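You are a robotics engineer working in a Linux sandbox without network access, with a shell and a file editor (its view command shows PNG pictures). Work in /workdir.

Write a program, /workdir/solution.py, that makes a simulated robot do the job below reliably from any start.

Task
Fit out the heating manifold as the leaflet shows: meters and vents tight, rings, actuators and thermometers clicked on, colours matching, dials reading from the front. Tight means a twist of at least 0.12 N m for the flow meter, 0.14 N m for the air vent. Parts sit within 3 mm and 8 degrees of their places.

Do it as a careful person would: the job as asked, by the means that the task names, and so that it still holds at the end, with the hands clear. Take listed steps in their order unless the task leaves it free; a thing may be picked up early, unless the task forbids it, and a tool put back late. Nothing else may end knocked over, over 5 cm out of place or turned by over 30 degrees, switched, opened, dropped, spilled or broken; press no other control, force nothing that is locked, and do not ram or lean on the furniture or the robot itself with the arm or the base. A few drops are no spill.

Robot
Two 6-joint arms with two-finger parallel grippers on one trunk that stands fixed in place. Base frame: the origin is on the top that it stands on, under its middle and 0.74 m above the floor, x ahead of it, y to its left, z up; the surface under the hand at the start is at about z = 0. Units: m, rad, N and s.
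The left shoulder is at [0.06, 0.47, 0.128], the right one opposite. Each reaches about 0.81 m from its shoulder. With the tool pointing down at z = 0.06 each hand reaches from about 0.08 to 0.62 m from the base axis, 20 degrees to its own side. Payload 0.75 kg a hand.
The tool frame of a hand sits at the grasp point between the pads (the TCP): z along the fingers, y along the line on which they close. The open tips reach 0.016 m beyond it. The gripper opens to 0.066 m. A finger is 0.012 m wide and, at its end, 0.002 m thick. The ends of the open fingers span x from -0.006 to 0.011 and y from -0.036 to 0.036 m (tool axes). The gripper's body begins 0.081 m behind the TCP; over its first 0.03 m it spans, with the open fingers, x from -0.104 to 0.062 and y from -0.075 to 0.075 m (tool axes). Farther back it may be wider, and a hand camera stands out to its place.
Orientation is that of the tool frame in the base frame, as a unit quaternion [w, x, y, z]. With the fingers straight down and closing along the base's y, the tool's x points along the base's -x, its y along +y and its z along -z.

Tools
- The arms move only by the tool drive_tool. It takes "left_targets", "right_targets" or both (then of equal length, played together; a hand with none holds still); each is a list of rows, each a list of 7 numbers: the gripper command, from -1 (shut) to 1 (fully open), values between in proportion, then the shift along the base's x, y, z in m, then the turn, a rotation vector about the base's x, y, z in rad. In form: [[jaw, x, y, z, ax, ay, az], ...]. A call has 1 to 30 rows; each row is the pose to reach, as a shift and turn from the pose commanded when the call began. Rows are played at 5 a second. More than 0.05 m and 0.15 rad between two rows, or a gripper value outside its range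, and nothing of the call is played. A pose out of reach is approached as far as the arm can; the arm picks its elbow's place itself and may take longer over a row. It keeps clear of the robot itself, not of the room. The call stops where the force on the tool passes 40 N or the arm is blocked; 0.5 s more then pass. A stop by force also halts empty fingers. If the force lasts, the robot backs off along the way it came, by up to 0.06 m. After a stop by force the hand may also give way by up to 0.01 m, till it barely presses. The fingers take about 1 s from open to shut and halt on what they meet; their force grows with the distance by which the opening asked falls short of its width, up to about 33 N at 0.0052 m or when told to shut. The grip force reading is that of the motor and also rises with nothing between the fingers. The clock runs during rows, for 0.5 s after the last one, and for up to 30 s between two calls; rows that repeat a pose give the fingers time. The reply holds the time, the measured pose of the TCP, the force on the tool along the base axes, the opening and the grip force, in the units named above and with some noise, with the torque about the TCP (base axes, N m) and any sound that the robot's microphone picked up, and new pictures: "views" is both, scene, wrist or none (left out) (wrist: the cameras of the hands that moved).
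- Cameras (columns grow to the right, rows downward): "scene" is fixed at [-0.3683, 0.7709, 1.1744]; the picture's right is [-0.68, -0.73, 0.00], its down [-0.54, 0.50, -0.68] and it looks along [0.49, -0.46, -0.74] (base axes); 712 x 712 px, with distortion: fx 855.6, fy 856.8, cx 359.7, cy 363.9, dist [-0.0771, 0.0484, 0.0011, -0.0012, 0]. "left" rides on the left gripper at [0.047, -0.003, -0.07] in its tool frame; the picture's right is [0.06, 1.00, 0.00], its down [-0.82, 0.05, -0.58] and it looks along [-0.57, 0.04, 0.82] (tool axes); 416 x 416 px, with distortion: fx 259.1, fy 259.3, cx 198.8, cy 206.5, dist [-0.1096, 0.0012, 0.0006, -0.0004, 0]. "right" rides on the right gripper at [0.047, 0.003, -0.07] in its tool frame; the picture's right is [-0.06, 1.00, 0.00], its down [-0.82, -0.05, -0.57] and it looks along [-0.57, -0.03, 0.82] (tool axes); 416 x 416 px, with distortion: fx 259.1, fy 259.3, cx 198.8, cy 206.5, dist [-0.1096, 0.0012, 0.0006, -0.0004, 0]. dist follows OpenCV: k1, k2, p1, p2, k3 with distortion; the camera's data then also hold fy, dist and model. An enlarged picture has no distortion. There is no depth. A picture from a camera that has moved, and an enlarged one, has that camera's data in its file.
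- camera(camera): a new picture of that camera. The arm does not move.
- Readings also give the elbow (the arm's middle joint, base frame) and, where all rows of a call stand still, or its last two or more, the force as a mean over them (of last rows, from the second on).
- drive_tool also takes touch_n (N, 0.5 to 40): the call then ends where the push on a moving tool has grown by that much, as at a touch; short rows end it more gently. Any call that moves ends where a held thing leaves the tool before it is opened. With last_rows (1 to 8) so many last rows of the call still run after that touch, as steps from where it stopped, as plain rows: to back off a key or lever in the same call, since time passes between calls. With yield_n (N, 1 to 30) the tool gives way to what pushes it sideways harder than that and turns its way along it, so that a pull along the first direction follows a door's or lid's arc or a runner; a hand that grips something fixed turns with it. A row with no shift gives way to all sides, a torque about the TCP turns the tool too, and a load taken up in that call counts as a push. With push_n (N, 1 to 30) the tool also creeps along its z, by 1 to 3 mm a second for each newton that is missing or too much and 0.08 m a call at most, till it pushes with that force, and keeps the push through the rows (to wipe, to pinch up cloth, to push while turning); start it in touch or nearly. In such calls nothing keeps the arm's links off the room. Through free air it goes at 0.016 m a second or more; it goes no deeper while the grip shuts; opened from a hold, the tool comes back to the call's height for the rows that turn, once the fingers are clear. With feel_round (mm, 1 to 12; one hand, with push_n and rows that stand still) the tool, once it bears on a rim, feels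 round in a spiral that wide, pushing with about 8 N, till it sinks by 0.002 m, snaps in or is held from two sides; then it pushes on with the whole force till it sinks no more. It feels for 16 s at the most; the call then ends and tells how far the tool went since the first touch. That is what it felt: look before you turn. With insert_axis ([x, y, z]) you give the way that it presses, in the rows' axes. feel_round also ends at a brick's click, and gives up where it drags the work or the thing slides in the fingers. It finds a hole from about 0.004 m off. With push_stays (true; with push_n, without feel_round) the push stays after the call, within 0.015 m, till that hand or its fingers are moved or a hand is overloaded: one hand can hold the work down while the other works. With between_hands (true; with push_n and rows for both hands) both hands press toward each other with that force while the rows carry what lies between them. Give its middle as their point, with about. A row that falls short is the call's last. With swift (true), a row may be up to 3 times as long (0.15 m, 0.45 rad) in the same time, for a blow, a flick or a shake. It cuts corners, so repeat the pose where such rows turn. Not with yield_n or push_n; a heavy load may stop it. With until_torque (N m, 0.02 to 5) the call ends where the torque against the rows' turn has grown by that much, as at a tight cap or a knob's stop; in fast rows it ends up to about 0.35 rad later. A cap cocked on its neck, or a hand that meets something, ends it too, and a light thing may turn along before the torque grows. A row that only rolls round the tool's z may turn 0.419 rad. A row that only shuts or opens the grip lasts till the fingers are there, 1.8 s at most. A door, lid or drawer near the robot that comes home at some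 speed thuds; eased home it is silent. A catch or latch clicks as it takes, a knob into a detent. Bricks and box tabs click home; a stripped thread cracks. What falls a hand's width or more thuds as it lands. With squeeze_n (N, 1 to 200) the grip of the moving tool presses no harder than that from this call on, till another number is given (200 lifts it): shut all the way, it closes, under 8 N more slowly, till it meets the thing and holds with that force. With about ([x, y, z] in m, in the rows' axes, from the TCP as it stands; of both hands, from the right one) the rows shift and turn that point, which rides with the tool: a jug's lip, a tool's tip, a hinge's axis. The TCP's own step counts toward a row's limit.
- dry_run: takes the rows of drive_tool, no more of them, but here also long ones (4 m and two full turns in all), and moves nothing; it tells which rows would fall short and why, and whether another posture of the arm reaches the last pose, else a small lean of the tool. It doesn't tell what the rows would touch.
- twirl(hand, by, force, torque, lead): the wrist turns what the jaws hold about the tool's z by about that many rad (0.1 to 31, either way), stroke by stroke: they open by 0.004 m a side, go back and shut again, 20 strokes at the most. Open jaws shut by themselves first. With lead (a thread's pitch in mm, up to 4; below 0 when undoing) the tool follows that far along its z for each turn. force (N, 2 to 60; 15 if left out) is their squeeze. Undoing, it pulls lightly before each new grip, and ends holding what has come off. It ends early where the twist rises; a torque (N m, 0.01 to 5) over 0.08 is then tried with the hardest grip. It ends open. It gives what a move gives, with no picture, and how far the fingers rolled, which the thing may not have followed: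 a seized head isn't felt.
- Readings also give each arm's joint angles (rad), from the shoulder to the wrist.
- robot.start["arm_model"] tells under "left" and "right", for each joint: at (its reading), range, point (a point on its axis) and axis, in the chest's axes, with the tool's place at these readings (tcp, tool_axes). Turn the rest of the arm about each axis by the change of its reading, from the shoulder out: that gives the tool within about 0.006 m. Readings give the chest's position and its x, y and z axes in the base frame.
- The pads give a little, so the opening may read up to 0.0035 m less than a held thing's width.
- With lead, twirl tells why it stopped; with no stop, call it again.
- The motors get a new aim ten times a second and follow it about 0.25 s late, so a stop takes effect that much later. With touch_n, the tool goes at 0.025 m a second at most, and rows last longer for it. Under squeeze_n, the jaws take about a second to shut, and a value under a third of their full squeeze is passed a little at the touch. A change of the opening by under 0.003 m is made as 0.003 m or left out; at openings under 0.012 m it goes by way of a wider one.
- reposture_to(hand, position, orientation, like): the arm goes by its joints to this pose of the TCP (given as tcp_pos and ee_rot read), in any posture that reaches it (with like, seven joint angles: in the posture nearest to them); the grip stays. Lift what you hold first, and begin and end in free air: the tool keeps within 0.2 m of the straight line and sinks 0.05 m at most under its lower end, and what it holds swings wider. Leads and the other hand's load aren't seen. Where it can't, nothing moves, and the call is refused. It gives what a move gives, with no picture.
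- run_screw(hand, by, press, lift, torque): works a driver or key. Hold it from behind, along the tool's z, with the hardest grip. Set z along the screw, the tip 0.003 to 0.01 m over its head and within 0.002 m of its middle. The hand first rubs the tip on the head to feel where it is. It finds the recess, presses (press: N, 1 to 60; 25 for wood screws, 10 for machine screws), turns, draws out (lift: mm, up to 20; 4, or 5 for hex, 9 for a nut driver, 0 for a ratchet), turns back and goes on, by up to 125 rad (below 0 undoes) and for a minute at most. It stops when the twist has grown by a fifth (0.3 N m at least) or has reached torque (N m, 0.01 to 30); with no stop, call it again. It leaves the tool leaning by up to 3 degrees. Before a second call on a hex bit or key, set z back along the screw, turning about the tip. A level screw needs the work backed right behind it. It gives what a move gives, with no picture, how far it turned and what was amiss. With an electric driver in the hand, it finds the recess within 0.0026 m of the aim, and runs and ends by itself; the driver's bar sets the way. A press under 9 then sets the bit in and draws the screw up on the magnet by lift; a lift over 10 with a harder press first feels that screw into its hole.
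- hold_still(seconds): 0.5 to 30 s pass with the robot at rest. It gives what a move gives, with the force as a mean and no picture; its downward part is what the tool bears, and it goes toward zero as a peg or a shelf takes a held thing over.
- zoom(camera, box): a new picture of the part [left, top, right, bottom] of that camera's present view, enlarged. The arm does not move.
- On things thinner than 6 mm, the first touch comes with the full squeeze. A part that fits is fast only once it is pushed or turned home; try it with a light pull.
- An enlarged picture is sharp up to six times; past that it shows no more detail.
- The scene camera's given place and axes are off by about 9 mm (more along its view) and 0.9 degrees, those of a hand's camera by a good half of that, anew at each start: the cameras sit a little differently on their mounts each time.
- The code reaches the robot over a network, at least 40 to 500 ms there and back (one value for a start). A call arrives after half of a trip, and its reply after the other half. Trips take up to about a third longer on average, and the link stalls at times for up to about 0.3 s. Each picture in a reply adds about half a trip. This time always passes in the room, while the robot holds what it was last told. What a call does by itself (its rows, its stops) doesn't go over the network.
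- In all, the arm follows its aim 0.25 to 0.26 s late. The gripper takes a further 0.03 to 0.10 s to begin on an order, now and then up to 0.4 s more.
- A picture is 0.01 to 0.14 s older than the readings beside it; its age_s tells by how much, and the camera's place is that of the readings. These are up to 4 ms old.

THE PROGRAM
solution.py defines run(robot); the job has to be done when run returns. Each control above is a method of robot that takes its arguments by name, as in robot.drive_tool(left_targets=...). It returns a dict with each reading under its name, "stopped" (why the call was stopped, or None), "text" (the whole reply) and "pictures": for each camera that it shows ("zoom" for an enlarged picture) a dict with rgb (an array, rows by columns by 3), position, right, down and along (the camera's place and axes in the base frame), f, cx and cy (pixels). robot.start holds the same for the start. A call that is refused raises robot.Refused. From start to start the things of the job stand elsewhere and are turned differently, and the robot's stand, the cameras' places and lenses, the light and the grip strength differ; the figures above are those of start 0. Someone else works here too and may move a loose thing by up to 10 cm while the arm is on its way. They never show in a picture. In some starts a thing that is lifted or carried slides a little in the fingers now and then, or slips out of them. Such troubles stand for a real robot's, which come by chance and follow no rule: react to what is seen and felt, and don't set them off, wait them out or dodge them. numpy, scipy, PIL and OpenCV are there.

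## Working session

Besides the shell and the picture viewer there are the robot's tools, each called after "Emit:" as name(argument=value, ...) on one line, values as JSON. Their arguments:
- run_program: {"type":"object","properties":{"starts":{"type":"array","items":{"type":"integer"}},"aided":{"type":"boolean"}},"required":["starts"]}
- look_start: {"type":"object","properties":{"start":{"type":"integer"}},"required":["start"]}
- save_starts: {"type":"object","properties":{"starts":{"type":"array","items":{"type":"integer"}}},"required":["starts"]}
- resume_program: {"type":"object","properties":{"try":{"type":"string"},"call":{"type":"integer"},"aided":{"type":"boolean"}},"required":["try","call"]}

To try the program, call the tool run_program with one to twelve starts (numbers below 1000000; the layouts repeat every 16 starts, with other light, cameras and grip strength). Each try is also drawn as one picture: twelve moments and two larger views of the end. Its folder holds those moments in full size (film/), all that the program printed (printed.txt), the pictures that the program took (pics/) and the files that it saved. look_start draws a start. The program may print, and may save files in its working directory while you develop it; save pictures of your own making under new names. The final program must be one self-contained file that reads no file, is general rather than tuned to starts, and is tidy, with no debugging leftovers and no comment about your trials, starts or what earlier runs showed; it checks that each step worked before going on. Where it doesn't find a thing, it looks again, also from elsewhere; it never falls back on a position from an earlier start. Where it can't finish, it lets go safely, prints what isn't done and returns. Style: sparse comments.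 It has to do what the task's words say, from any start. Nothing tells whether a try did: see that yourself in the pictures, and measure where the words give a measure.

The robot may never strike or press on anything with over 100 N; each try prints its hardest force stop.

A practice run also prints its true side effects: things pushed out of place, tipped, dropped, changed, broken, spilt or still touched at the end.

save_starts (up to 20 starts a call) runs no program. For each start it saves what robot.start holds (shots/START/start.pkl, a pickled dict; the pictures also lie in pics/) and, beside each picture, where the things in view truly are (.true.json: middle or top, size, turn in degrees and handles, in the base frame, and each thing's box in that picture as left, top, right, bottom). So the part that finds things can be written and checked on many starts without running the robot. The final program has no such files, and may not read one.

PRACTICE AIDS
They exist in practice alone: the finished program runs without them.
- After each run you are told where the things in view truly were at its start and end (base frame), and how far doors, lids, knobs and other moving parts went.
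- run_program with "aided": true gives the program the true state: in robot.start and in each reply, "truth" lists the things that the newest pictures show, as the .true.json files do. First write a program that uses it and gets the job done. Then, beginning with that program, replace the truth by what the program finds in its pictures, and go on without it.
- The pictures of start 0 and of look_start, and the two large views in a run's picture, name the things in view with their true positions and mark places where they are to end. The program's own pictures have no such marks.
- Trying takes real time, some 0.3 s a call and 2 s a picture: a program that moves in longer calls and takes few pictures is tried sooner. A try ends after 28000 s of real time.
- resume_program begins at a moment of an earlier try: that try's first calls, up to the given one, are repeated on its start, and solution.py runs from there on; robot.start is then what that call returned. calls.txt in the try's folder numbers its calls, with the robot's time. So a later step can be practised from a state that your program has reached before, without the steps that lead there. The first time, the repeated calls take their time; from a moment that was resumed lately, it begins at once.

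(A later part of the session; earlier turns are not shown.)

```bash
cd /workdir; cat src/g_job.py
```

```text
# ---------------------------------------------------------------- the job

# Yaw of the hand against its arm, tilt, and distance of the pictures by which an arm is calibrated.
STUDIES = [(0, 0, 0.34), (0.7, -0.1, 0.3), (1.3, -0.35, 0.28), (0, 0.3, 0.36), (-0.7, -0.2, 0.28),
           (-1.3, -0.35, 0.28), (0, -0.3, 0.26)]
SQUEEZE_TO_TURN = 18
TIGHT = 0.17


class Job:
    def __init__(self, robot):
        self.robot = robot
        self.arms = [Arm(robot, name) for name in ("left", "right")]
        self.active = None
        self.world = World()

    def run(self):
        try:
            self.prepare()
        except (Mishap, self.robot.Refused) as trouble:
            print("Nothing is fitted:", trouble)
            return
        for site in self.world.sites:
            if site.under is None or site.under.done:
                self.fit(site)
            if all(other.done for other in self.world.sites if other.kind is site.kind):
                self.world.things = [thing for thing in self.world.things if thing.kind is not site.kind or thing.site]
        self.finish()

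    def finish(self):
        self.attempt(self.park, self.active) or self.attempt(self.park, self.active)
        for site in self.world.sites:
            if not site.done:
                print("Not done:", site.name)

    def attempt(self, step, *arguments):
        try:
            step(*arguments)
            return True
        except (Mishap, self.robot.Refused) as trouble:
            print("Trying again after:", trouble)
        try:
            self.recover(self.active)
        except (Mishap, self.robot.Refused) as trouble:
            print("Could not draw back:", trouble)
        return False

    def recover(self, arm):
        arm.bear(arm.pose)
        if arm.held and not self.grips(arm, arm.held.kind):
            arm.held.pose = arm.pose * arm.hold
            self.world.lose(arm.held)
            arm.held = None
        if not arm.held and arm.jaw < -0.99 and arm.width > 0.004:
            arm.grip(arm.width + PLAY)
        arm.follow([arm.pose.moved(EZ * np.clip(0.17 - arm.pose.p[2], 0.005, 0.05))], 0.01)
        arm.anchor()

    # ---- getting about and looking

    def travel(self, arm, goal, opening=None):
        if self.active not in (None, arm):
            self.park(self.active)
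        self.active = arm
        arm.follow(route(self.world, arm, goal, max(arm.width, opening or 0)), jaw=opening)

    def rest_pose(self, arm, azimuth=0.85):
        azimuth *= np.sign(arm.shoulder[1])
        return hand_pose(arm.shoulder * (1, 1, 0) + rot(EZ * azimuth) @ (0.27, 0, 0.25), azimuth)

    def park(self, arm):
        self.travel(arm, self.rest_pose(arm))

    def look(self, arm, site=None):
        view = arm.look()
        if arm.held:
            arm.held.pose = arm.pose * arm.hold
        arm.sight(view, self.world.bodies() + arm.fingers(), [0], focus=site and site.pose.p + EZ * 0.015)
        if arm.held:
            self.check_hold(arm, view)
        self.world.survey(view, arm.fingers())
        return view

    def prepare(self):
        world = self.world
        for arm in self.arms:
            arm.anchor()
            azimuth = heading(arm.pose.p - arm.shoulder) * np.sign(arm.shoulder[1])
            arm.follow([self.rest_pose(arm, azimuth), self.rest_pose(arm)], jaw=OPEN)
        for azimuth in (1.5, 0.2, None):
            if world.find_furniture(View(self.robot.camera(camera="scene")["pictures"]["scene"])):
                break
            if azimuth is None:
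                raise Mishap("the manifold or its leaflet was not found")
            for arm in self.arms:
                arm.follow([self.rest_pose(arm, azimuth)])
        views = [(view, arm) for arm in self.arms[::-1] for view in self.study(arm)]
        world.robot = [(TRUNK, Pose(np.mean([arm.shoulder - arm.chain.shoulder for arm in self.arms], 0) * (1, 1, 0)))]
        world.robot += [(ARM_BASE, Pose(arm.shoulder * (1, 1, 0))) for arm in self.arms]
        world.lay_out(world.read_labels([view for view, _ in views]))
        for view, arm in views:
            hand = arm.fingers(arm.true_pose(view.q))
            world.easel = world.refit(view, hand, 1, 0.007)
            world.survey(view, hand)
        self.search(KINDS)

    def study(self, arm):
        """Calibrates an arm by pictures of its fingers and of the manifold."""
        world, room = self.world, Room(self.world)
        for aside in (0.06, 0.0, 0.12):
            target = world.manifold([-0.02, aside * np.sign(arm.shoulder[1]), 0.04])
            views = []
            arm.forget()
            for turn, tilt, distance in STUDIES:
                pose = hand_pose(target, heading(target - arm.shoulder) + turn, tilt)
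                pose.p -= pose.R @ arm.mount([0, -0.25 * distance, distance])
                pose.p[2] = max(pose.p[2], 0.18)
                margin = 0.03 if views else 0.07
                while norm((pose.p - arm.shoulder)[:2]) > 0.28 and not (
                        arm.reaches(pose, 0.02) and room.shares(pose(hand_skin(OPEN)), margin).min() > 0.99):
                    pose.p -= 0.01 * unit((pose.p - arm.shoulder) * (1, 1, 0))
                self.travel(arm, pose, OPEN)
                view = arm.look()
                if len(views) < 2:
                    arm.sight(view, arm.fingers(Pose()), [0, 1], on_hand=True)
                if arm.sight(view, world.furniture() + arm.fingers(), [0]):
                    views.append(view)
            if len(views) >= 5:
                for view in views:
                    view.pose = arm.camera_model(view.q)[0]
                return views
        raise Mishap(f"the {arm.name} hand's camera does not make out the manifold")

    def search(self, kinds):
        """Looks from one place after another until no thing of these kinds is missing."""
        world = self.world
        grid = np.stack(np.meshgrid(np.arange(-0.02, 0.66, 0.025), np.arange(-0.85, 0.9, 0.025), 0), -1).reshape(-1, 3)
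        points = np.array([p + EZ * (level + 0.012) for p in grid for level in world.levels(p)])
        weights = np.exp(-np.sum(((points - world.manifold.p) / (0.3, 0.55, 1)) ** 2, 1))
        for kind in kinds:
            if kind in world.last_seen and world.missing(kind):
                weights += 20 * np.exp(-np.sum((points - world.last_seen[kind])[:, :2] ** 2, 1) / 0.11 ** 2)
        for _ in range(36):
            if not any(world.missing(kind) for kind in kinds):
                return
            arm, tool, left = lookout(world, self.arms, self.active, points, weights)
            weights *= left
            if self.attempt(self.travel, arm, tool, OPEN):
                self.look(arm)

    # ---- one part

    def fit(self, site):
        mishaps = 0
        for _ in range(30):
            step = self.deliver if self.active.held else self.fasten if site.thing else self.fetch
            mishaps += not self.attempt(step, site, mishaps)
            if site.done or mishaps > 7:
                break
        for _ in range(3):
            if self.active.held:
                self.attempt(self.deliver, site, mishaps, True)

    def grips(self, arm, kind):
        return arm.jaw < -0.99 and -0.005 < arm.width - kind.width < 0.003

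    def hover(self, tool, thing):
        top = thing.pose(thing.kind.corners)[:, 2].max()
        return tool.moved(EZ * max(top + 0.014 - tool(hand_skin(0))[:, 2].min(), 0.025))

    def choose(self, site, mishaps):
        things = sorted(self.world.loose(site.kind), key=lambda thing: (not thing.upright, norm(thing.middle - site.pose.p)))
        plans = [Plan(self.world, self.arms, thing, site, mishaps) for thing in things]
        for direct in (True, False):
            for plan in plans:
                _, arm, grasp = plan.best(plan.thing, plan.onto_site if direct else plan.onto_table)
                if arm:
                    return plan.thing, arm, grasp
        for thing in things:
            self.world.lose(thing)
        raise Mishap(f"no {site.kind.name} can be taken")

    def fetch(self, site, mishaps):
        world, kind = self.world, site.kind
        if not world.loose(kind):
            self.search([kind])
        for thing in world.loose(kind):
            if thing.upright and norm((thing.pose.p - site.pose.p)[:2]) < 0.003 and thing.pose.p[2] < kind.entered + 0.002:
                site.thing, thing.site = thing, site
                return
        thing, arm, grasp = self.choose(site, mishaps)
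        before, thing.range = thing.pose, np.inf
        self.travel(arm, self.hover(grasp, thing), kind.width + 2 * PLAY)
        self.look(arm)
        if thing not in world.present:
            if thing in world.things:
                world.lose(thing)
            raise Mishap(f"the {kind.name} is not where it was seen")
        if kind.dial and thing.upright and not thing.dial_read:
            raise Mishap("the dial could not be read")
        change = thing.pose.minus(before)
        if norm(change[:3]) > 0.01 or norm(change[3:]) > 0.3:
            return
        grasp = Pose(thing.pose.p, rot(swing(before.axis, thing.pose.axis)) @ before.R) * before.inv() * grasp
        if Room(world, thing).cost(arm, grasp, kind.width + PLAY) == np.inf:
            return
        arm.follow([self.hover(grasp, thing).moved(-0.008 * EZ), grasp.moved(0.006 * EZ)], 0.015, jaw=kind.width + PLAY)
        arm.settle(grasp.moved(0.005 * EZ), 0.002)
        arm.follow([grasp], 0.004)
        arm.settle(grasp, 0.0009)
        arm.grip(0, squeeze_n=200)
        if not self.grips(arm, kind):
            raise Mishap(f"the fingers did not close on the {kind.name}")
        arm.held, arm.hold, thing.held = thing, arm.pose.inv() * thing.pose, True
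        arm.hold.p -= EY * arm.hold(EZ * kind.grip)[1]
        arm.follow([arm.pose.moved(EZ * (kind.stem + 0.012))], 0.01)

    def check_hold(self, arm, view):
        """Measures how the thing lies in the fingers; it may have slid."""
        thing, tool = arm.held, arm.pose
        thing.pose = tool * arm.hold
        bodies, pivot = [thing.body] + self.world.bodies([thing]) + arm.fingers(), tool(EZ * 0.01)
        snug = Fit(view, bodies, [0], pivot, freedom([0.0015, 0.0015, 0.0002], 0, thing.pose.R), 2.5).refine()
        slid = Fit(view, bodies, [0], pivot, freedom([0.004, 0.001, 0.004], [0.02, 0.12, 0], tool.R), 2.5)
        slid.search((7, 4), 800).refine()
        differs = (slid.motion() * thing.pose).minus(snug.motion() * thing.pose)
        fit = slid if slid.count > snug.count and (abs(differs[2]) > 0.002 or norm(differs[3:]) > 0.05) else snug
        if fit.count < 15 or fit.share < 0.4:
            return
        thing.pose = fit.motion() * thing.pose
        if thing.kind.dial:
            self.world.read_dial(view, thing, arm.fingers())
        arm.hold = tool.inv() * thing.pose

    def deliver(self, site, mishaps, set_aside=False):
        arm = self.active
        thing, kind, hold = arm.held, arm.held.kind, arm.hold
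        plan = Plan(self.world, self.arms, thing, site, mishaps)
        cost, tool = NOWHERE if set_aside else plan.onto_site(arm, hold)
        direct = cost < np.inf
        if not direct:
            cost, tool = plan.onto_table(arm, hold)
            if cost == np.inf:
                raise Mishap(f"there is no room to set the {kind.name} down")
        goal = tool * hold
        above = Pose([*goal.p[:2], kind.rim if direct else goal.p[2]], goal.R).moved(EZ * 0.016)
        self.travel(arm, above * hold.inv())
        self.look(arm, site if direct else None)
        if not self.grips(arm, kind):
            raise Mishap(f"the {kind.name} has left the fingers")
        change = arm.hold.minus(hold)
        if norm(change[:3]) > 0.005 or norm(change[3:]) > 0.12:
            return
        if direct:
            self.insert(arm, site, goal)
        else:
            self.set_down(arm, goal)

    def align(self, arm, pose, tolerance):
        """Brings the origin of the held thing to a pose just short of where it will touch."""
        tool = pose * arm.hold.inv()
        arm.follow([tool], 0.008)
        arm.settle(tool, tolerance, arm.hold.p, 6)

    def let_go(self, arm, pose):
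        thing = arm.held
        arm.bear(arm.pose)
        arm.grip(thing.kind.width + PLAY)
        thing.pose, thing.held, thing.range, arm.held = pose, False, np.inf, None
        return thing

    def set_down(self, arm, goal):
        self.align(arm, goal.moved(EZ * 0.003), 0.0015)
        arm.follow([goal.moved(EZ * -0.001) * arm.hold.inv()], 0.003, bearing=True)
        arm.bear(goal * arm.hold.inv(), 2)
        rests = arm.pose * arm.hold
        thing = self.let_go(arm, Pose([*rests.p[:2], goal.p[2]], goal.R))
        arm.follow([self.hover(arm.pose, thing)], 0.012)
        self.look(arm)

    def insert(self, arm, site, goal):
        kind = site.kind

        def tool_at(z):
            return Pose([*goal.p[:2], z], goal.R) * arm.hold.inv()

        def height():
            return (arm.pose * arm.hold).p[2]

        arm.sounds = ""
        self.align(arm, Pose([*goal.p[:2], kind.rim + 0.0025], goal.R), 0.0005)
        first = max(kind.entered, kind.rim - 0.009)
        arm.follow([tool_at(first)], 0.003, bearing=True)
        arm.bear(tool_at(first), 3)
        if height() > (kind.rim + first) / 2:
            arm.feel()
            if height() > (kind.rim + first) / 2 + 0.0005:
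                raise Mishap(f"the {kind.name} caught on the rim")
        if kind.entered < first:
            arm.follow([tool_at(kind.entered)], 0.006, bearing=True)
            arm.bear(tool_at(kind.entered), 4)
            if height() > kind.entered + 0.004:
                raise Mishap(f"the {kind.name} stuck on its way")
        if kind.press:
            self.press(arm, (12, 22, 30))
        site.thing = self.let_go(arm, Pose([*goal.p[:2], height()], goal.R))
        site.thing.site, site.clicked = site, "snap" in arm.sounds
        arm.follow([self.hover(arm.pose, site.thing)], 0.012)
        self.inspect(arm, site)

    def press(self, arm, forces):
        pose = arm.pose.moved(EZ * -0.002)
        for force in forces:
            if "snap" not in arm.sounds:
                arm.bear(Pose([*pose.p[:2], min(pose.p[2], arm.pose.p[2] - 0.002)], pose.R), force)

    def inspect(self, arm, site):
        """Checks that the site's thing is there, and measures how high it stands."""
        view = self.look(arm, site)
        if not self.world.check_site(view, site, arm.fingers()):
            raise Mishap(f"the {site.name} is not in its place")

    def fasten(self, site, mishaps):
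        kind = site.kind
        if kind.threaded:
            self.screw(site)
        elif kind.press and not site.clicked:
            self.press_on_top(site, mishaps)
        if site.thing.pose.p[2] > kind.seat + 0.0025 and not site.clicked:
            site.thing.site = site.thing = None
            raise Mishap(f"the {site.name} stands too high")
        site.done = True

    def press_on_top(self, site, mishaps):
        kind, thing = site.kind, site.thing
        room = Room(self.world, thing)
        options = []
        for arm, yaw, tilt in itertools.product(self.arms, YAWS, (0, 0.2, -0.2)):
            tool = hand_pose(thing.pose(EZ * kind.top), yaw, tilt)
            tool.p -= tool.R @ (3.6 * MM - 5 * MM * np.sign(tilt), 0, TIP)
            options.append((room.cost(arm, tool, kind.press) + 3 * abs(tilt) + (arm is not self.active), arm, tool))
        cost, arm, tool = cheapest(options)
        if cost == np.inf:
            raise Mishap(f"the {site.name} cannot be reached")
        self.travel(arm, tool.moved(EZ * 0.018), kind.press)
        self.look(arm, site)
        arm.sounds = ""
        arm.follow([tool.moved(EZ * 0.003)], 0.008)
        arm.settle(tool.moved(EZ * 0.0025), 0.0008)
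        arm.follow([tool.moved(EZ * -0.001)], 0.003, bearing=True)
        self.press(arm, (15, 28, 34, 39, 44))
        site.clicked = "snap" in arm.sounds
        arm.bear(arm.pose)
        arm.follow([tool.moved(EZ * 0.02)], 0.01)
        arm.grip(kind.width + PLAY)
        self.inspect(arm, site)
        if not site.clicked and (mishaps < 2 or thing.pose.p[2] > kind.seat + 0.001):
            raise Mishap(f"the {site.name} did not click")

    def screw(self, site):
        kind, thing = site.kind, site.thing
        angles, arm = max(((rolls(self.world, arm, site), arm) for arm in self.arms),
                          key=lambda option: len(option[0]) - 20 * norm(option[1].shoulder - site.pose.p))
        if len(angles) < 4:
            raise Mishap(f"the {site.name} cannot be turned")
        opening = kind.width + 9 * MM

        def grasp():
            p = np.r_[site.pose.p[:2], max(thing.pose.p[2], kind.seat) + kind.grip + 2 * MM + TIP]
            return hand_pose(p, heading(p - arm.shoulder) + angles[0])

        self.travel(arm, self.hover(grasp(), thing), opening)
        free = []
        for _ in range(int(90 / (angles[0] - angles[-1]))):
            self.inspect(arm, site)
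            high = thing.pose.p[2] > kind.seat + 0.0025
            arm.follow([grasp()], 0.012)
            arm.settle(grasp(), 0.0009)
            arm.grip(0, squeeze_n=SQUEEZE_TO_TURN)
            if not self.grips(arm, kind):
                raise Mishap(f"the fingers did not close on the {site.name}")
            arm.bear(arm.pose.moved(EZ * -0.001 * high), 4 * high)
            tight, first = False, arm.q[5]
            for angle in np.linspace(first, first - (angles[0] - angles[-1]), 3)[1:]:
                arm.roll(angle)
                twist = -arm.torque @ arm.reading.axis
                tight = twist > TIGHT + np.median(free or [0.13])
                if tight:
                    break
                free.append(twist)
            arm.bear(arm.pose)
            arm.grip(opening)
            if tight:
                arm.follow([self.hover(arm.pose, thing)], 0.012)
                return self.inspect(arm, site)
            arm.roll(first)
        raise Mishap(f"the {site.name} does not get tight")


def run(robot):
    Job(robot).run()
```

```bash
cd /workdir; cat src/e_world.py src/c_models.py
```

```text
# ---------------------------------------------------------------- what is where

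class Thing:
    def __init__(self, kind, pose):
        self.kind, self.pose = kind, pose
        self.range = np.inf
        self.site = None
        self.held = False
        self.dial_read = False

    @property
    def body(self):
        return self.kind.solids, self.pose

    @property
    def middle(self):
        return self.pose(EZ * self.kind.height / 2)

    @property
    def upright(self):
        return self.pose.axis[2] > 0.97

    @property
    def loose(self):
        return self.site is None and not self.held

    def overlaps(self, other):
        return norm(self.middle - other.middle) < 0.4 * (self.kind.width + other.kind.width)


class Site:
    """The place of a part; under is the site of the part that carries it."""

    def __init__(self, kind, name, manifold, x, y, under=None):
        self.kind, self.name, self.under = kind, f"{kind.name} {name}", under
        self.pose = manifold * Pose([x * MM, y * MM, kind.seat])
        self.thing = None
        self.clicked = self.done = False


def locate(view, parts, others, starts, shift, turn):
    """The best fit and pose of some bodies that stand together on the table, from several starts."""
    results = []
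    for x, y, yaw in starts:
        pose = Pose([x, y, 0], rot(EZ * yaw))
        for wide in (True, False):
            bodies = [(solids, pose * at) for solids, at in parts] + others
            play = freedom([shift, shift, 0], [0, 0, turn]) if wide else freedom(0.007, [0.012, 0.012, 0.03])
            fit = Fit(view, bodies, range(len(parts)), pose.p, play, 4 if wide else 3)
            fit.search((12, 8, 5), 3000) if wide else fit.search((4,), 400).refine()
            pose = fit.motion() * pose
        results.append((fit, pose))
    return max(results, key=lambda result: result[0].count * result[0].share)


def flat(view, pose):
    """The pose on the table that looks the same from this view."""
    return Pose(view.on_level(view.project(pose.p), 0), rot(EZ * pose.yaw))


def dial_angle(view, pose, others):
    """How far the top of a dial's scale is turned from the x axis of its pose, or None if it can't be read."""
    angles = np.radians(np.arange(-180, 180, 1.5))

    def bumps(degrees, width):
        return np.exp(-0.5 * (wrap(angles[:, None] - np.radians(degrees)) / np.radians(width)) ** 2).sum(1)

    ticks, figures = bumps(range(-120, 121, 15), 2.2), bumps(range(-180, 180, 60), [11, 11, 11, 11, 11, 6])
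    match, seen = 0, 0
    for radius, print_ in [(r, figures) for r in (8.5, 9.7, 10.9)] + [(r, ticks) for r in (14.2, 14.9, 15.6)]:
        points = pose(np.c_[radius * np.cos(angles), radius * np.sin(angles), 33.8 + 0 * angles] * MM)
        uv = view.project(points)
        clear = view.free(uv) & (cast(others, view.pose.p, view.rays(uv))[0] > norm(points[0] - view.pose.p))
        if clear.sum() < 20:
            return None
        ink = -view.sample(uv).max(1)
        ink = (ink - ink[clear].mean()) * clear
        print_ = np.fft.ifftshift(print_ - print_.mean())
        match += np.fft.irfft(np.fft.rfft(unit(ink)) * np.fft.rfft(unit(print_)).conj()) / 6
        seen += clear.mean() / 6
    best = match.argmax()
    rival = match[np.abs(wrap(angles - angles[best])) > 0.15].max()
    return angles[best] if seen > 0.6 and match[best] > max(0.3, 1.08 * rival) else None


class World:
    """The furniture and the parts, in a frame that is tied to the manifold as the scene camera first saw it."""

    def __init__(self):
        self.solids = manifold_solids()
        self.manifold = self.easel = self.tray = None
        self.robot = []
        self.things, self.sites, self.present = [], [], []
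        self.last_seen = {}

    def furniture(self):
        pieces = [(self.solids, self.manifold), (EASEL, self.easel), (TRAY, self.tray)]
        return [piece for piece in pieces if piece[1] is not None]

    def bodies(self, but=()):
        return self.furniture() + [thing.body for thing in self.things if thing not in but]

    def loose(self, kind):
        return [thing for thing in self.things if thing.kind is kind and thing.loose]

    def missing(self, kind):
        return max(kind.count - sum(thing.kind is kind for thing in self.things), 0)

    def lose(self, thing):
        self.things.remove(thing)
        self.last_seen[thing.kind] = thing.middle
        if thing.site:
            thing.site.thing, thing.site.clicked, thing.site.done = None, False, False

    # ---- furniture

    def find_furniture(self, view):
        dark = ndimage.binary_opening(view.rgb.max(2) < 0.55 * np.median(view.rgb.max(2)), iterations=5)
        view.blocked = ndimage.binary_dilation(dark, iterations=3)
        fit, pose = locate(view, [(self.solids, Pose())], [],
                           [(0.3, y, 0) for y in (-0.2, -0.08, 0.04, 0.16, 0.28)], 0.06, 0.2)
        if fit.count < 250 or fit.share < 0.5:
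            return False
        self.manifold, self.easel = flat(view, pose), None
        view.pose = self.manifold * pose.inv() * view.pose
        starts = [(*self.manifold([0.16, y, 0])[:2], self.manifold.yaw + turn)
                  for y in (-0.08, 0, 0.08) for turn in (-0.25, 0, 0.25)]
        fit, pose = locate(view, [(EASEL, Pose())], self.furniture(), starts, 0.05, 0.12)
        if fit.count < 50:
            return False
        self.easel = flat(view, pose)
        self.find_tray(view)
        return True

    def find_tray(self, view):
        stock = [THERMOMETERS["blue"], THERMOMETERS["red"], VENT, VENT] + [METER] * 4
        parts = [(TRAY, Pose())] + [(kind.solids, Pose(slot + EZ * (TRAY_TOP - kind.stem)))
                                    for kind, slot in zip(stock, SLOTS)]
        starts = [(x, y, yaw) for x in (0.27, 0.41) for y in (0.22, 0.33, 0.44, 0.55, 0.66) for yaw in (-0.3, 0.3)
                  if view.free(view.project([x, y, TRAY_TOP]))]
        if starts:
            fit, pose = locate(view, parts, self.furniture(), starts, 0.04, 0.2)
            if fit.count > 150 and fit.share > 0.6:
                self.tray = flat(view, pose)

    def refit(self, view, hand, index, doubt):
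        """The pose of a piece of furniture, corrected by a picture if it shows enough of it."""
        pose = self.furniture()[index][1]
        fit = Fit(view, self.bodies() + hand, [index], pose.p, freedom([doubt, doubt, 0], [0, 0, 6 * doubt]), 4)
        fit.search((7, 4), 600).refine()
        return fit.motion() * pose if fit.count > 60 and fit.share > 0.6 else pose

    def read_labels(self, views):
        """The colour of each station's label."""
        misfit = np.zeros((len(STATIONS), len(ROOMS)))
        for view in views:
            for row, y in zip(misfit, STATIONS):
                spots = [(x, y + dy, 4.2) for x in (-92, -89, -82, -79) for dy in range(-20, 21, 4)]
                patch = Patch(view, [(self.solids, self.manifold)], view.project(self.manifold(np.array(spots) * MM)))
                row += patch.misfit[patch.seen][:, [STUFF.index(colour) for colour in ROOMS]].sum(0)
        rooms = [ROOMS[k] for k in linear_sum_assignment(misfit)[1]]
        self.solids = manifold_solids(rooms)
        return rooms

    def lay_out(self, rooms):
        """The sites in the leaflet's order."""
        def site(kind, name, x, y, under=None):
            self.sites.append(Site(kind, name, self.manifold, x, y, under))
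            return self.sites[-1]

        stations = list(zip(rooms, STATIONS))
        meters = [(room, y, site(METER, "for " + room, ROW, y)) for room, y in stations[::-1]]
        site(VENT, "on the supply bar", ROW, VENT_Y)
        site(VENT, "on the return bar", -ROW, VENT_Y)
        for room, y, meter in meters:
            site(COLLAR, "for " + room, ROW, y, meter)
        rings = [(room, y, site(RING, "for " + room, -ROW, y)) for room, y in stations]
        for room, y, ring in rings:
            site(ACTUATORS[room], "on its valve", -ROW, y, ring)
        site(THERMOMETERS["red"], "on the supply bar", ROW, WELL_Y)
        site(THERMOMETERS["blue"], "on the return bar", -ROW, WELL_Y)

    def levels(self, p):
        """The heights on which a thing may rest over this point."""
        x, y, _ = self.manifold.inv()(p) / MM
        if self.tray and TRAY[0].distance(self.tray.inv()([[p[0], p[1], 0.01]]))[0] < 0:
            return [TRAY_TOP]
        if EASEL_BULK[0].distance(self.easel.inv()([[p[0], p[1], 0.002]]))[0] < 0:
            return []
        if -97.5 < x < 77.5 and -180 < y < 210:
            return [4 * MM] + [58 * MM] * bool(abs(x) < 65)
        return [0.0]

    # ---- parts

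    def judge(self, view, others, thing):
        """The pose of a resting thing that fits the picture, near to the one that it has; else None."""
        kind, middle, pose = thing.kind, thing.middle, thing.pose
        patch = patch_around(view, others, middle, kind.radius + 0.004)
        for play in (freedom([0.004, 0.004, 0.0004], [0, 0, 0 if abs(pose.axis[2]) > 0.999 else 0.15]),
                     freedom(0.004, 0.15)):
            fit = Fit(view, [(kind.solids, pose)] + others, [0], middle, play, 2.5)
            pose = fit.search((7, 4), 500).refine((4, 2.5, 1.5)).motion() * pose
            _, gain, in_sight = patch.gain((kind.solids, pose))
            if fit.count >= 18 and fit.share > 0.6 and gain > 1.4 and in_sight > 0.6:
                return pose
            if gain < 0.6 or norm(middle - view.pose.p) > 0.2:
                break
        return None

    def survey(self, view, hand):
        """Drops the loose things that are gone, measures those seen better than before, and adds the new ones."""
        if self.tray is None:
            self.find_tray(view)
        elif view.inside(view.project(self.tray.p), 40) and norm(view.pose.p - self.tray.p) < SIGHT:
            self.tray = self.refit(view, hand, 2, 0.003)
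        doubted, guesses, self.present = [], [], []
        for thing in list(self.things):
            distance = norm(thing.middle - view.pose.p)
            if thing.loose and distance < min(SIGHT, 2.5 * thing.range) and in_view(view, thing.middle):
                patch = patch_around(view, self.bodies([thing]) + hand, thing.middle, thing.kind.radius)
                total, gain, in_sight = patch.gain(thing.body)
                if in_sight > 0.7 and gain < -0.7:
                    self.lose(thing)
                elif in_sight > 0.6 and (distance < 0.85 * thing.range or gain < 1.2):
                    doubted.append(thing)
                    guesses.append((1.1 * total, Thing(thing.kind, thing.pose)))
        guesses += self.guesses(view, self.bodies(doubted) + hand)
        for _, guess in sorted(guesses, key=lambda guess: -guess[0] * (1.3 if guess[1].upright else 1)):
            replaced = [thing for thing in self.things if guess.overlaps(thing)]
            if all(thing in doubted for thing in replaced):
                pose = self.judge(view, self.bodies(replaced) + hand, guess)
                if pose is not None:
                    thing = self.replace(replaced, guess.kind, pose)
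                    thing.range = norm(thing.middle - view.pose.p)
                    doubted = [other for other in doubted if other not in replaced]
                    self.present.append(thing)
        for thing in self.present:
            if thing.kind.dial and thing.upright and thing.range < 0.2:
                self.read_dial(view, thing, hand)

    def replace(self, things, kind, pose):
        """Puts a thing in the place of some others; one of its kind among them is taken to be the same."""
        thing = next((thing for thing in things if thing.kind is kind), Thing(kind, pose))
        thing.pose = Pose(pose.p, rot(swing(thing.pose.axis, pose.axis)) @ thing.pose.R)
        self.things = [other for other in self.things if other not in things] + [thing]
        return thing

    def check_site(self, view, site, hand):
        """Measures how high the thing on a site stands; if it is not there, it is loose or lost."""
        thing, kind = site.thing, site.kind
        others = self.bodies([thing]) + hand
        pose = Pose([*site.pose.p[:2], thing.pose.p[2]], thing.pose.R)
        fit = Fit(view, [(kind.solids, pose)] + others, [0], pose.p, freedom([0.0004, 0.0004, 0.003], [0.01, 0.01, 0]), 2.5)
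        pose = fit.search((4,), 300).refine().motion() * pose
        gain = patch_around(view, others, thing.middle, kind.radius).gain((kind.solids, pose))[1]
        if fit.count >= 15 and fit.share > 0.5 and norm((pose.p - site.pose.p)[:2]) < 0.002:
            thing.pose = Pose([*site.pose.p[:2], pose.p[2]], thing.pose.R)
        elif not (site.clicked and gain > 0):
            thing.site = site.thing = None
            return False
        return True

    def read_dial(self, view, thing, hand):
        angle = dial_angle(view, thing.pose, self.bodies([thing]) + hand)
        if angle is not None:
            thing.pose, thing.dial_read = thing.pose * Pose(R=rot(EZ * angle)), True
        return angle

    def guesses(self, view, bodies):
        """Things that would account for patches of colour that the bodies do not explain, each with its score."""
        kinds = [kind for kind in KINDS if self.missing(kind) or self.loose(kind)]
        grid = np.stack(np.meshgrid(*(np.arange(0, n, 2) for n in view.size)), -1)
        whole = Patch(view, bodies, grid.reshape(-1, 2), 4)
        shape = grid.shape[:2]
        expected = whole.stuff.reshape(shape)
        usual = np.min([np.where(ndimage.binary_dilation(expected == stuff, iterations=2).ravel(),
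                                 whole.misfit[:, stuff], np.inf) for stuff in np.unique(expected)], 0)
        floor = view.on_level(grid, 0.02).reshape(-1, 3)
        leaflet = ndimage.binary_dilation(whole.owner.reshape(shape) == 1, iterations=3).ravel()
        near = (np.linalg.norm(floor - view.pose.p, axis=1) < SIGHT) & ~leaflet
        guesses = []
        for kind in kinds:
            marked = near & (whole.misfit[:, kind.stuff] < np.minimum(usual - 1, 0))
            labels, count = ndimage.label(ndimage.binary_closing(marked.reshape(shape), iterations=2))
            sizes = np.bincount(labels.ravel() * marked, minlength=count + 1)
            for label in np.argsort(-sizes[1:])[:8] + 1:
                if sizes[label] < 7:
                    break
                uv = grid.reshape(-1, 2)[(labels.ravel() == label) & marked].mean(0)
                across = kind.width * view.f[0] / 2 / norm(view.on_level(uv, 0.03) - view.pose.p)
                if 0.06 * across ** 2 < sizes[label] < 4 * across ** 2:
                    guesses += self.postures(view, bodies, kind, uv)
        stands = [Thing(site.kind, Pose([*site.pose.p[:2], site.kind.entered])) for site in self.sites
                  if site.thing is None and site.kind in self.last_seen and (site.under is None or site.under.done)]
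        stands += [Thing(kind, self.tray * Pose(slot + EZ * (TRAY_TOP - kind.stem)))
                   for kind in kinds if kind.stem and self.tray for slot in SLOTS]
        for thing in stands:
            if self.missing(thing.kind) and in_view(view, thing.middle) and norm(thing.middle - view.pose.p) < SIGHT:
                total, gain, _ = whole.gain(thing.body)
                guesses += [(1.2 * total, thing)] * bool(gain > 0.5)
        return guesses

    def postures(self, view, bodies, kind, uv):
        """The likeliest ways in which a thing rests whose mark shows at this pixel."""
        patch = patch_around(view, bodies, view.on_level(uv, 0.03), 1.6 * kind.radius, 44)
        guesses = []
        for level in (0.0, TRAY_TOP) + (4 * MM, 58 * MM) * (kind in self.last_seen):
            for tilt in kind.tilts:
                options = []
                for yaw in np.arange(16) * np.pi / 8 if 0.1 < tilt < 3 else [0]:
                    R = rot(EZ * yaw) @ rot(EY * tilt)
                    z = kind.resting(R, level) - kind.stem * (tilt == 0 and level == TRAY_TOP)
                    mark = view.on_level(uv, z + R[2, 2] * kind.mark)
                    thing = Thing(kind, Pose(mark - R[:, 2] * kind.mark, R))
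                    if level not in self.levels(thing.middle):
                        continue
                    shown = patch.rays[cast([thing.body], patch.eye, patch.rays)[1] == kind.stuff]
                    if len(shown):
                        thing.pose.p += mark - view.on_level(view.project(patch.eye + shown.mean(0)), mark[2])
                        total, gain, in_sight = patch.gain(thing.body)
                        options += [(total, thing)] * bool(gain > 0.7 and in_sight > 0.6)
                guesses += sorted(options, key=lambda option: -option[0])[:1]
        return guesses


SIGHT = 0.42


def in_view(view, point):
    off = point - view.pose.p
    return off @ view.pose.axis > 0.6 * norm(off) and view.inside(view.project(point), 8)


# ---------------------------------------------------------------- the things (sizes in mm)

ROW = 42.5
STATIONS = (82.5, 27.5, -27.5, -82.5)
WELL_Y, VENT_Y = 140, -138
ROOMS = ("yellow", "green", "orange", "purple")


def manifold_solids(rooms=ROOMS):
    """Origin on the table between the bars; x towards the supply bar, y towards the ball valves."""
    solids = [box("plate", -97.5, 77.5, -179.8, 210.2, 0, 4)]
    for y, colour in zip(STATIONS, rooms):
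        solids += [
            box(colour, -94.3, -76.6, y - 22.9, y + 22.9, 4, 4.2),
            Lathe("brass", [(12.1, 58), (12.1, 69.3), (11.3, 70.1), (0, 70.1)], (ROW, y)),
            prism("brass", polygon(16.3, 6, (-ROW, y)), 58, 61),
            Lathe("brass", [(12.9, 61), (12.9, 72.3), (11.4, 73.8), (5, 73.8), (5, 78), (1.5, 79),
                            (1.5, 84), (0, 84)], (-ROW, y))]
        solids += [prism("brass", polygon(10.2, 6, (x, y)), 8.5, 25) for x in (-ROW, ROW)]
    for x, colour in ((-ROW, "blue"), (ROW, "red")):
        section = [(x + a * u, 41.5 + b * v) for a in (-1, 1) for b in (-1, 1)
                   for u, v in ((17.5, 14.5), (15.5, 16.5))]
        solids += [
            prism("steel", section, -159, 164, False, (0, 2, 1)),
            Lathe("brass", [(11.4, 58), (11.4, 69.2), (10.6, 70), (0, 70)], (x, VENT_Y)),
            Lathe("brass", [(8.6, 58), (8.6, 81.8), (8, 82.4), (0, 82.4)], (x, WELL_Y)),
            box(colour, x - 19.3, x + 19.3, 181.6, 192.9, 65.5, 70.9),
            prism("brass", polygon(14.2, 6, (x, 42.3)), -167.7, -159, order=(0, 2, 1)),
            prism("brass", polygon(14.6, 8, (x, 42.3)), 164, 204.8, order=(0, 2, 1))]
        solids += [box("black", x - 19.3, x + 19.3, y - 7, y + 7, 4, 25) for y in (-111.2, 113)]
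    return solids


TRAY = [box("tray", -55, 55, -105, 105, 0, 28)]
TRAY_TOP = 28 * MM
SLOTS = [np.array([x, 53 * (k - 1.5), 0]) * MM for x in (-30, 30) for k in range(4)]
EASEL = [prism("plate", [(0, 2), (3, 1), (151, 257), (148, 258)], -213, 213, order=(0, 2, 1)),
         box("plate", 0, 192, -213, 213, 0, 2)]
EASEL_BULK = [prism("black", [(-3, 0), (148, 260), (195, 0)], -215, 215, False, (0, 2, 1))]
TRUNK = [prism("black", polygon(56, 12), 0, 90, False), prism("black", polygon(30, 8), 90, 900, False)]
ARM_BASE = [prism("black", polygon(108, 8, phase=np.pi / 8), 0, 14, False),
            prism("black", polygon(68, 12), 14, 175, False)]


class Kind:
    """A sort of part, upright on its origin.

    grip is the height of the fingertips and width their distance. Its mark is the stuff by which it is
    spotted and that stuff's height. stem is how deep it stands in the tray, and tilts are the ways in which
    it can rest on the table. rim, entered and seat are the heights of its origin on the manifold where it
    meets its place, where it stops sliding in, and where it ends. A push fit is pressed with the fingers
    at the distance press.
    """

    def __init__(self, name, solids, count, mark, tilts, height, grip, width, rim, entered, seat, stem=0, press=0):
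        self.name, self.solids, self.count, self.tilts = name, solids, count, np.radians(tilts)
        self.stuff, self.mark = STUFF.index(mark[0]), mark[1] * MM
        self.height, self.grip, self.width = height * MM, grip * MM, width * MM
        self.rim, self.entered, self.seat = rim * MM, entered * MM, seat * MM
        self.stem, self.press = stem * MM, press * MM
        self.threaded, self.dial = bool(stem and not press), bool(stem and press)
        self.corners = np.concatenate([solid.corners for solid in solids])
        self.radius = np.hypot(self.height, self.width) / 2
        self.side = self.tilts[self.tilts > 0][0]
        self.top = self.corners[np.hypot(*self.corners[:, :2].T) > self.press / 2, 2].max()

    def resting(self, R, level=0.0):
        """The height of its origin when it rests on a level, turned that way."""
        return level - (self.corners @ R[2]).min()


def hoop(outer, inner, bore, radius, low, high):
    return [Lathe(outer, [(bore, low), (radius, low), (radius, high), (bore, high)]),
            Lathe(inner, [(bore, high), (bore, low)])]


METER = Kind("flow meter", [
    Lathe("bronze", [(0, 0), (7.5, 0), (7.5, 10)]),
    Lathe("black", [(7.5, 10), (12.3, 10), (12.3, 23.8), (6.8, 23.8)]),
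    Lathe("glass", [(6.8, 23.8), (6.8, 62), (4.8, 64), (0, 64)])],
    4, ("black", 19), (0, 94), height=64, grip=14, width=25, rim=70, entered=66, seat=60, stem=10)
VENT = Kind("air vent", [
    Lathe("bronze", [(0, 0), (7, 0), (7, 10), (11.3, 10), (11.3, 15), (13.6, 15.5), (13.6, 49.7)]),
    Lathe("brass", [(13.6, 49.7), (13.2, 50.7), (4.1, 50.7)]), Lathe("black", [(4.1, 50.7), (4.1, 58), (0, 58)])],
    2, ("bronze", 36), (0, 90), height=58, grip=30, width=28, rim=70, entered=64, seat=60, stem=10)
COLLAR = Kind("lock collar", hoop("red", "wine", 7.8, 12.2, 0.7, 11.5),
              4, ("red", 8), (0, 90), height=12, grip=3, width=25, rim=124, entered=84, seat=84)
RING = Kind("adapter ring", hoop("grey", "black", 13.45, 17.6, 1, 10.9),
            4, ("grey", 9), (0, 90), height=12, grip=3, width=35, rim=74, entered=64, seat=62, press=29)
ACTUATORS = {colour: Kind(colour + " actuator", [
    Lathe("white", [(18.5, 0), (21, 0), (21, 42)]), Lathe("grey", [(18.5, 0), (18.5, 8), (0, 8)]),
    Lathe(colour, [(21, 42), (21, 46.6), (17.5, 50), (8, 50)]), Lathe("white", [(8, 50), (8, 51.6), (0, 51.6)])],
    1, (colour, 47), (0, 90, 180), height=52, grip=28, width=42, rim=74, entered=68, seat=66, press=24)
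    for colour in ROOMS}
THERMOMETERS = {colour: Kind(colour + " thermometer", [
    Lathe("steel", [(0, 0), (3, 0), (3, 21)]), Lathe("dial", [(17.3, 33.8), (0, 33.8)]),
    Lathe(colour, [(3, 21), (19.4, 21), (19.4, 32.8), (18.4, 33.8), (17.3, 33.8)])],
    1, (colour, 28), (52, 90, 180), height=34, grip=24, width=39, rim=82.4, entered=74, seat=61.4, stem=21, press=32)
    for colour in ("red", "blue")}
KINDS = [METER, VENT, COLLAR, RING, *ACTUATORS.values(), *THERMOMETERS.values()]


def finger_solids(side):
    """One finger in the tool's axes, measured from its tip's inner face."""
    tip = [(8.7, 0, 16.9), (-1.5, 0, 16.8), (-27.4, 7.15, -55), (18.5, 6.4, -36), (18.9, 24.5, -36),
           (-20.6, 24.5, -36)]
    knuckle = [(x, y, z) for y in (5, 34) for x, z in ((19, -35), (27, -42), (31, -54), (31, -75), (-30, -75),
                                                        (-29, -55))]
    return [Hull("black", np.array(tip) * (1, side, 1)), Hull("black", np.array(knuckle) * (1, side, 1), False)]


TIP = 16.5 * MM
FINGERS = {side: finger_solids(side) for side in (-1, 1)}
FINGER_SKIN = np.concatenate([skin(solid, spacing * MM) for solid, spacing in zip(
    FINGERS[1] + [box("black", -6, 11, 0, 3, 8, 16.5)], (9, 12, 6))])
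PALM_SKIN = np.concatenate([skin(box("black", -104, 62, -75, 75, -86, -81), 13 * MM),
                            skin(box("black", -104, 62, -75, 75, -150, -110), 45 * MM),
                            skin(box("black", 30, 62, -20, 20, -81, -62), 14 * MM)])


def hand_skin(opening):
    finger = FINGER_SKIN + EY * opening / 2
    return np.r_[finger, finger * (1, -1, 1), PALM_SKIN]
```

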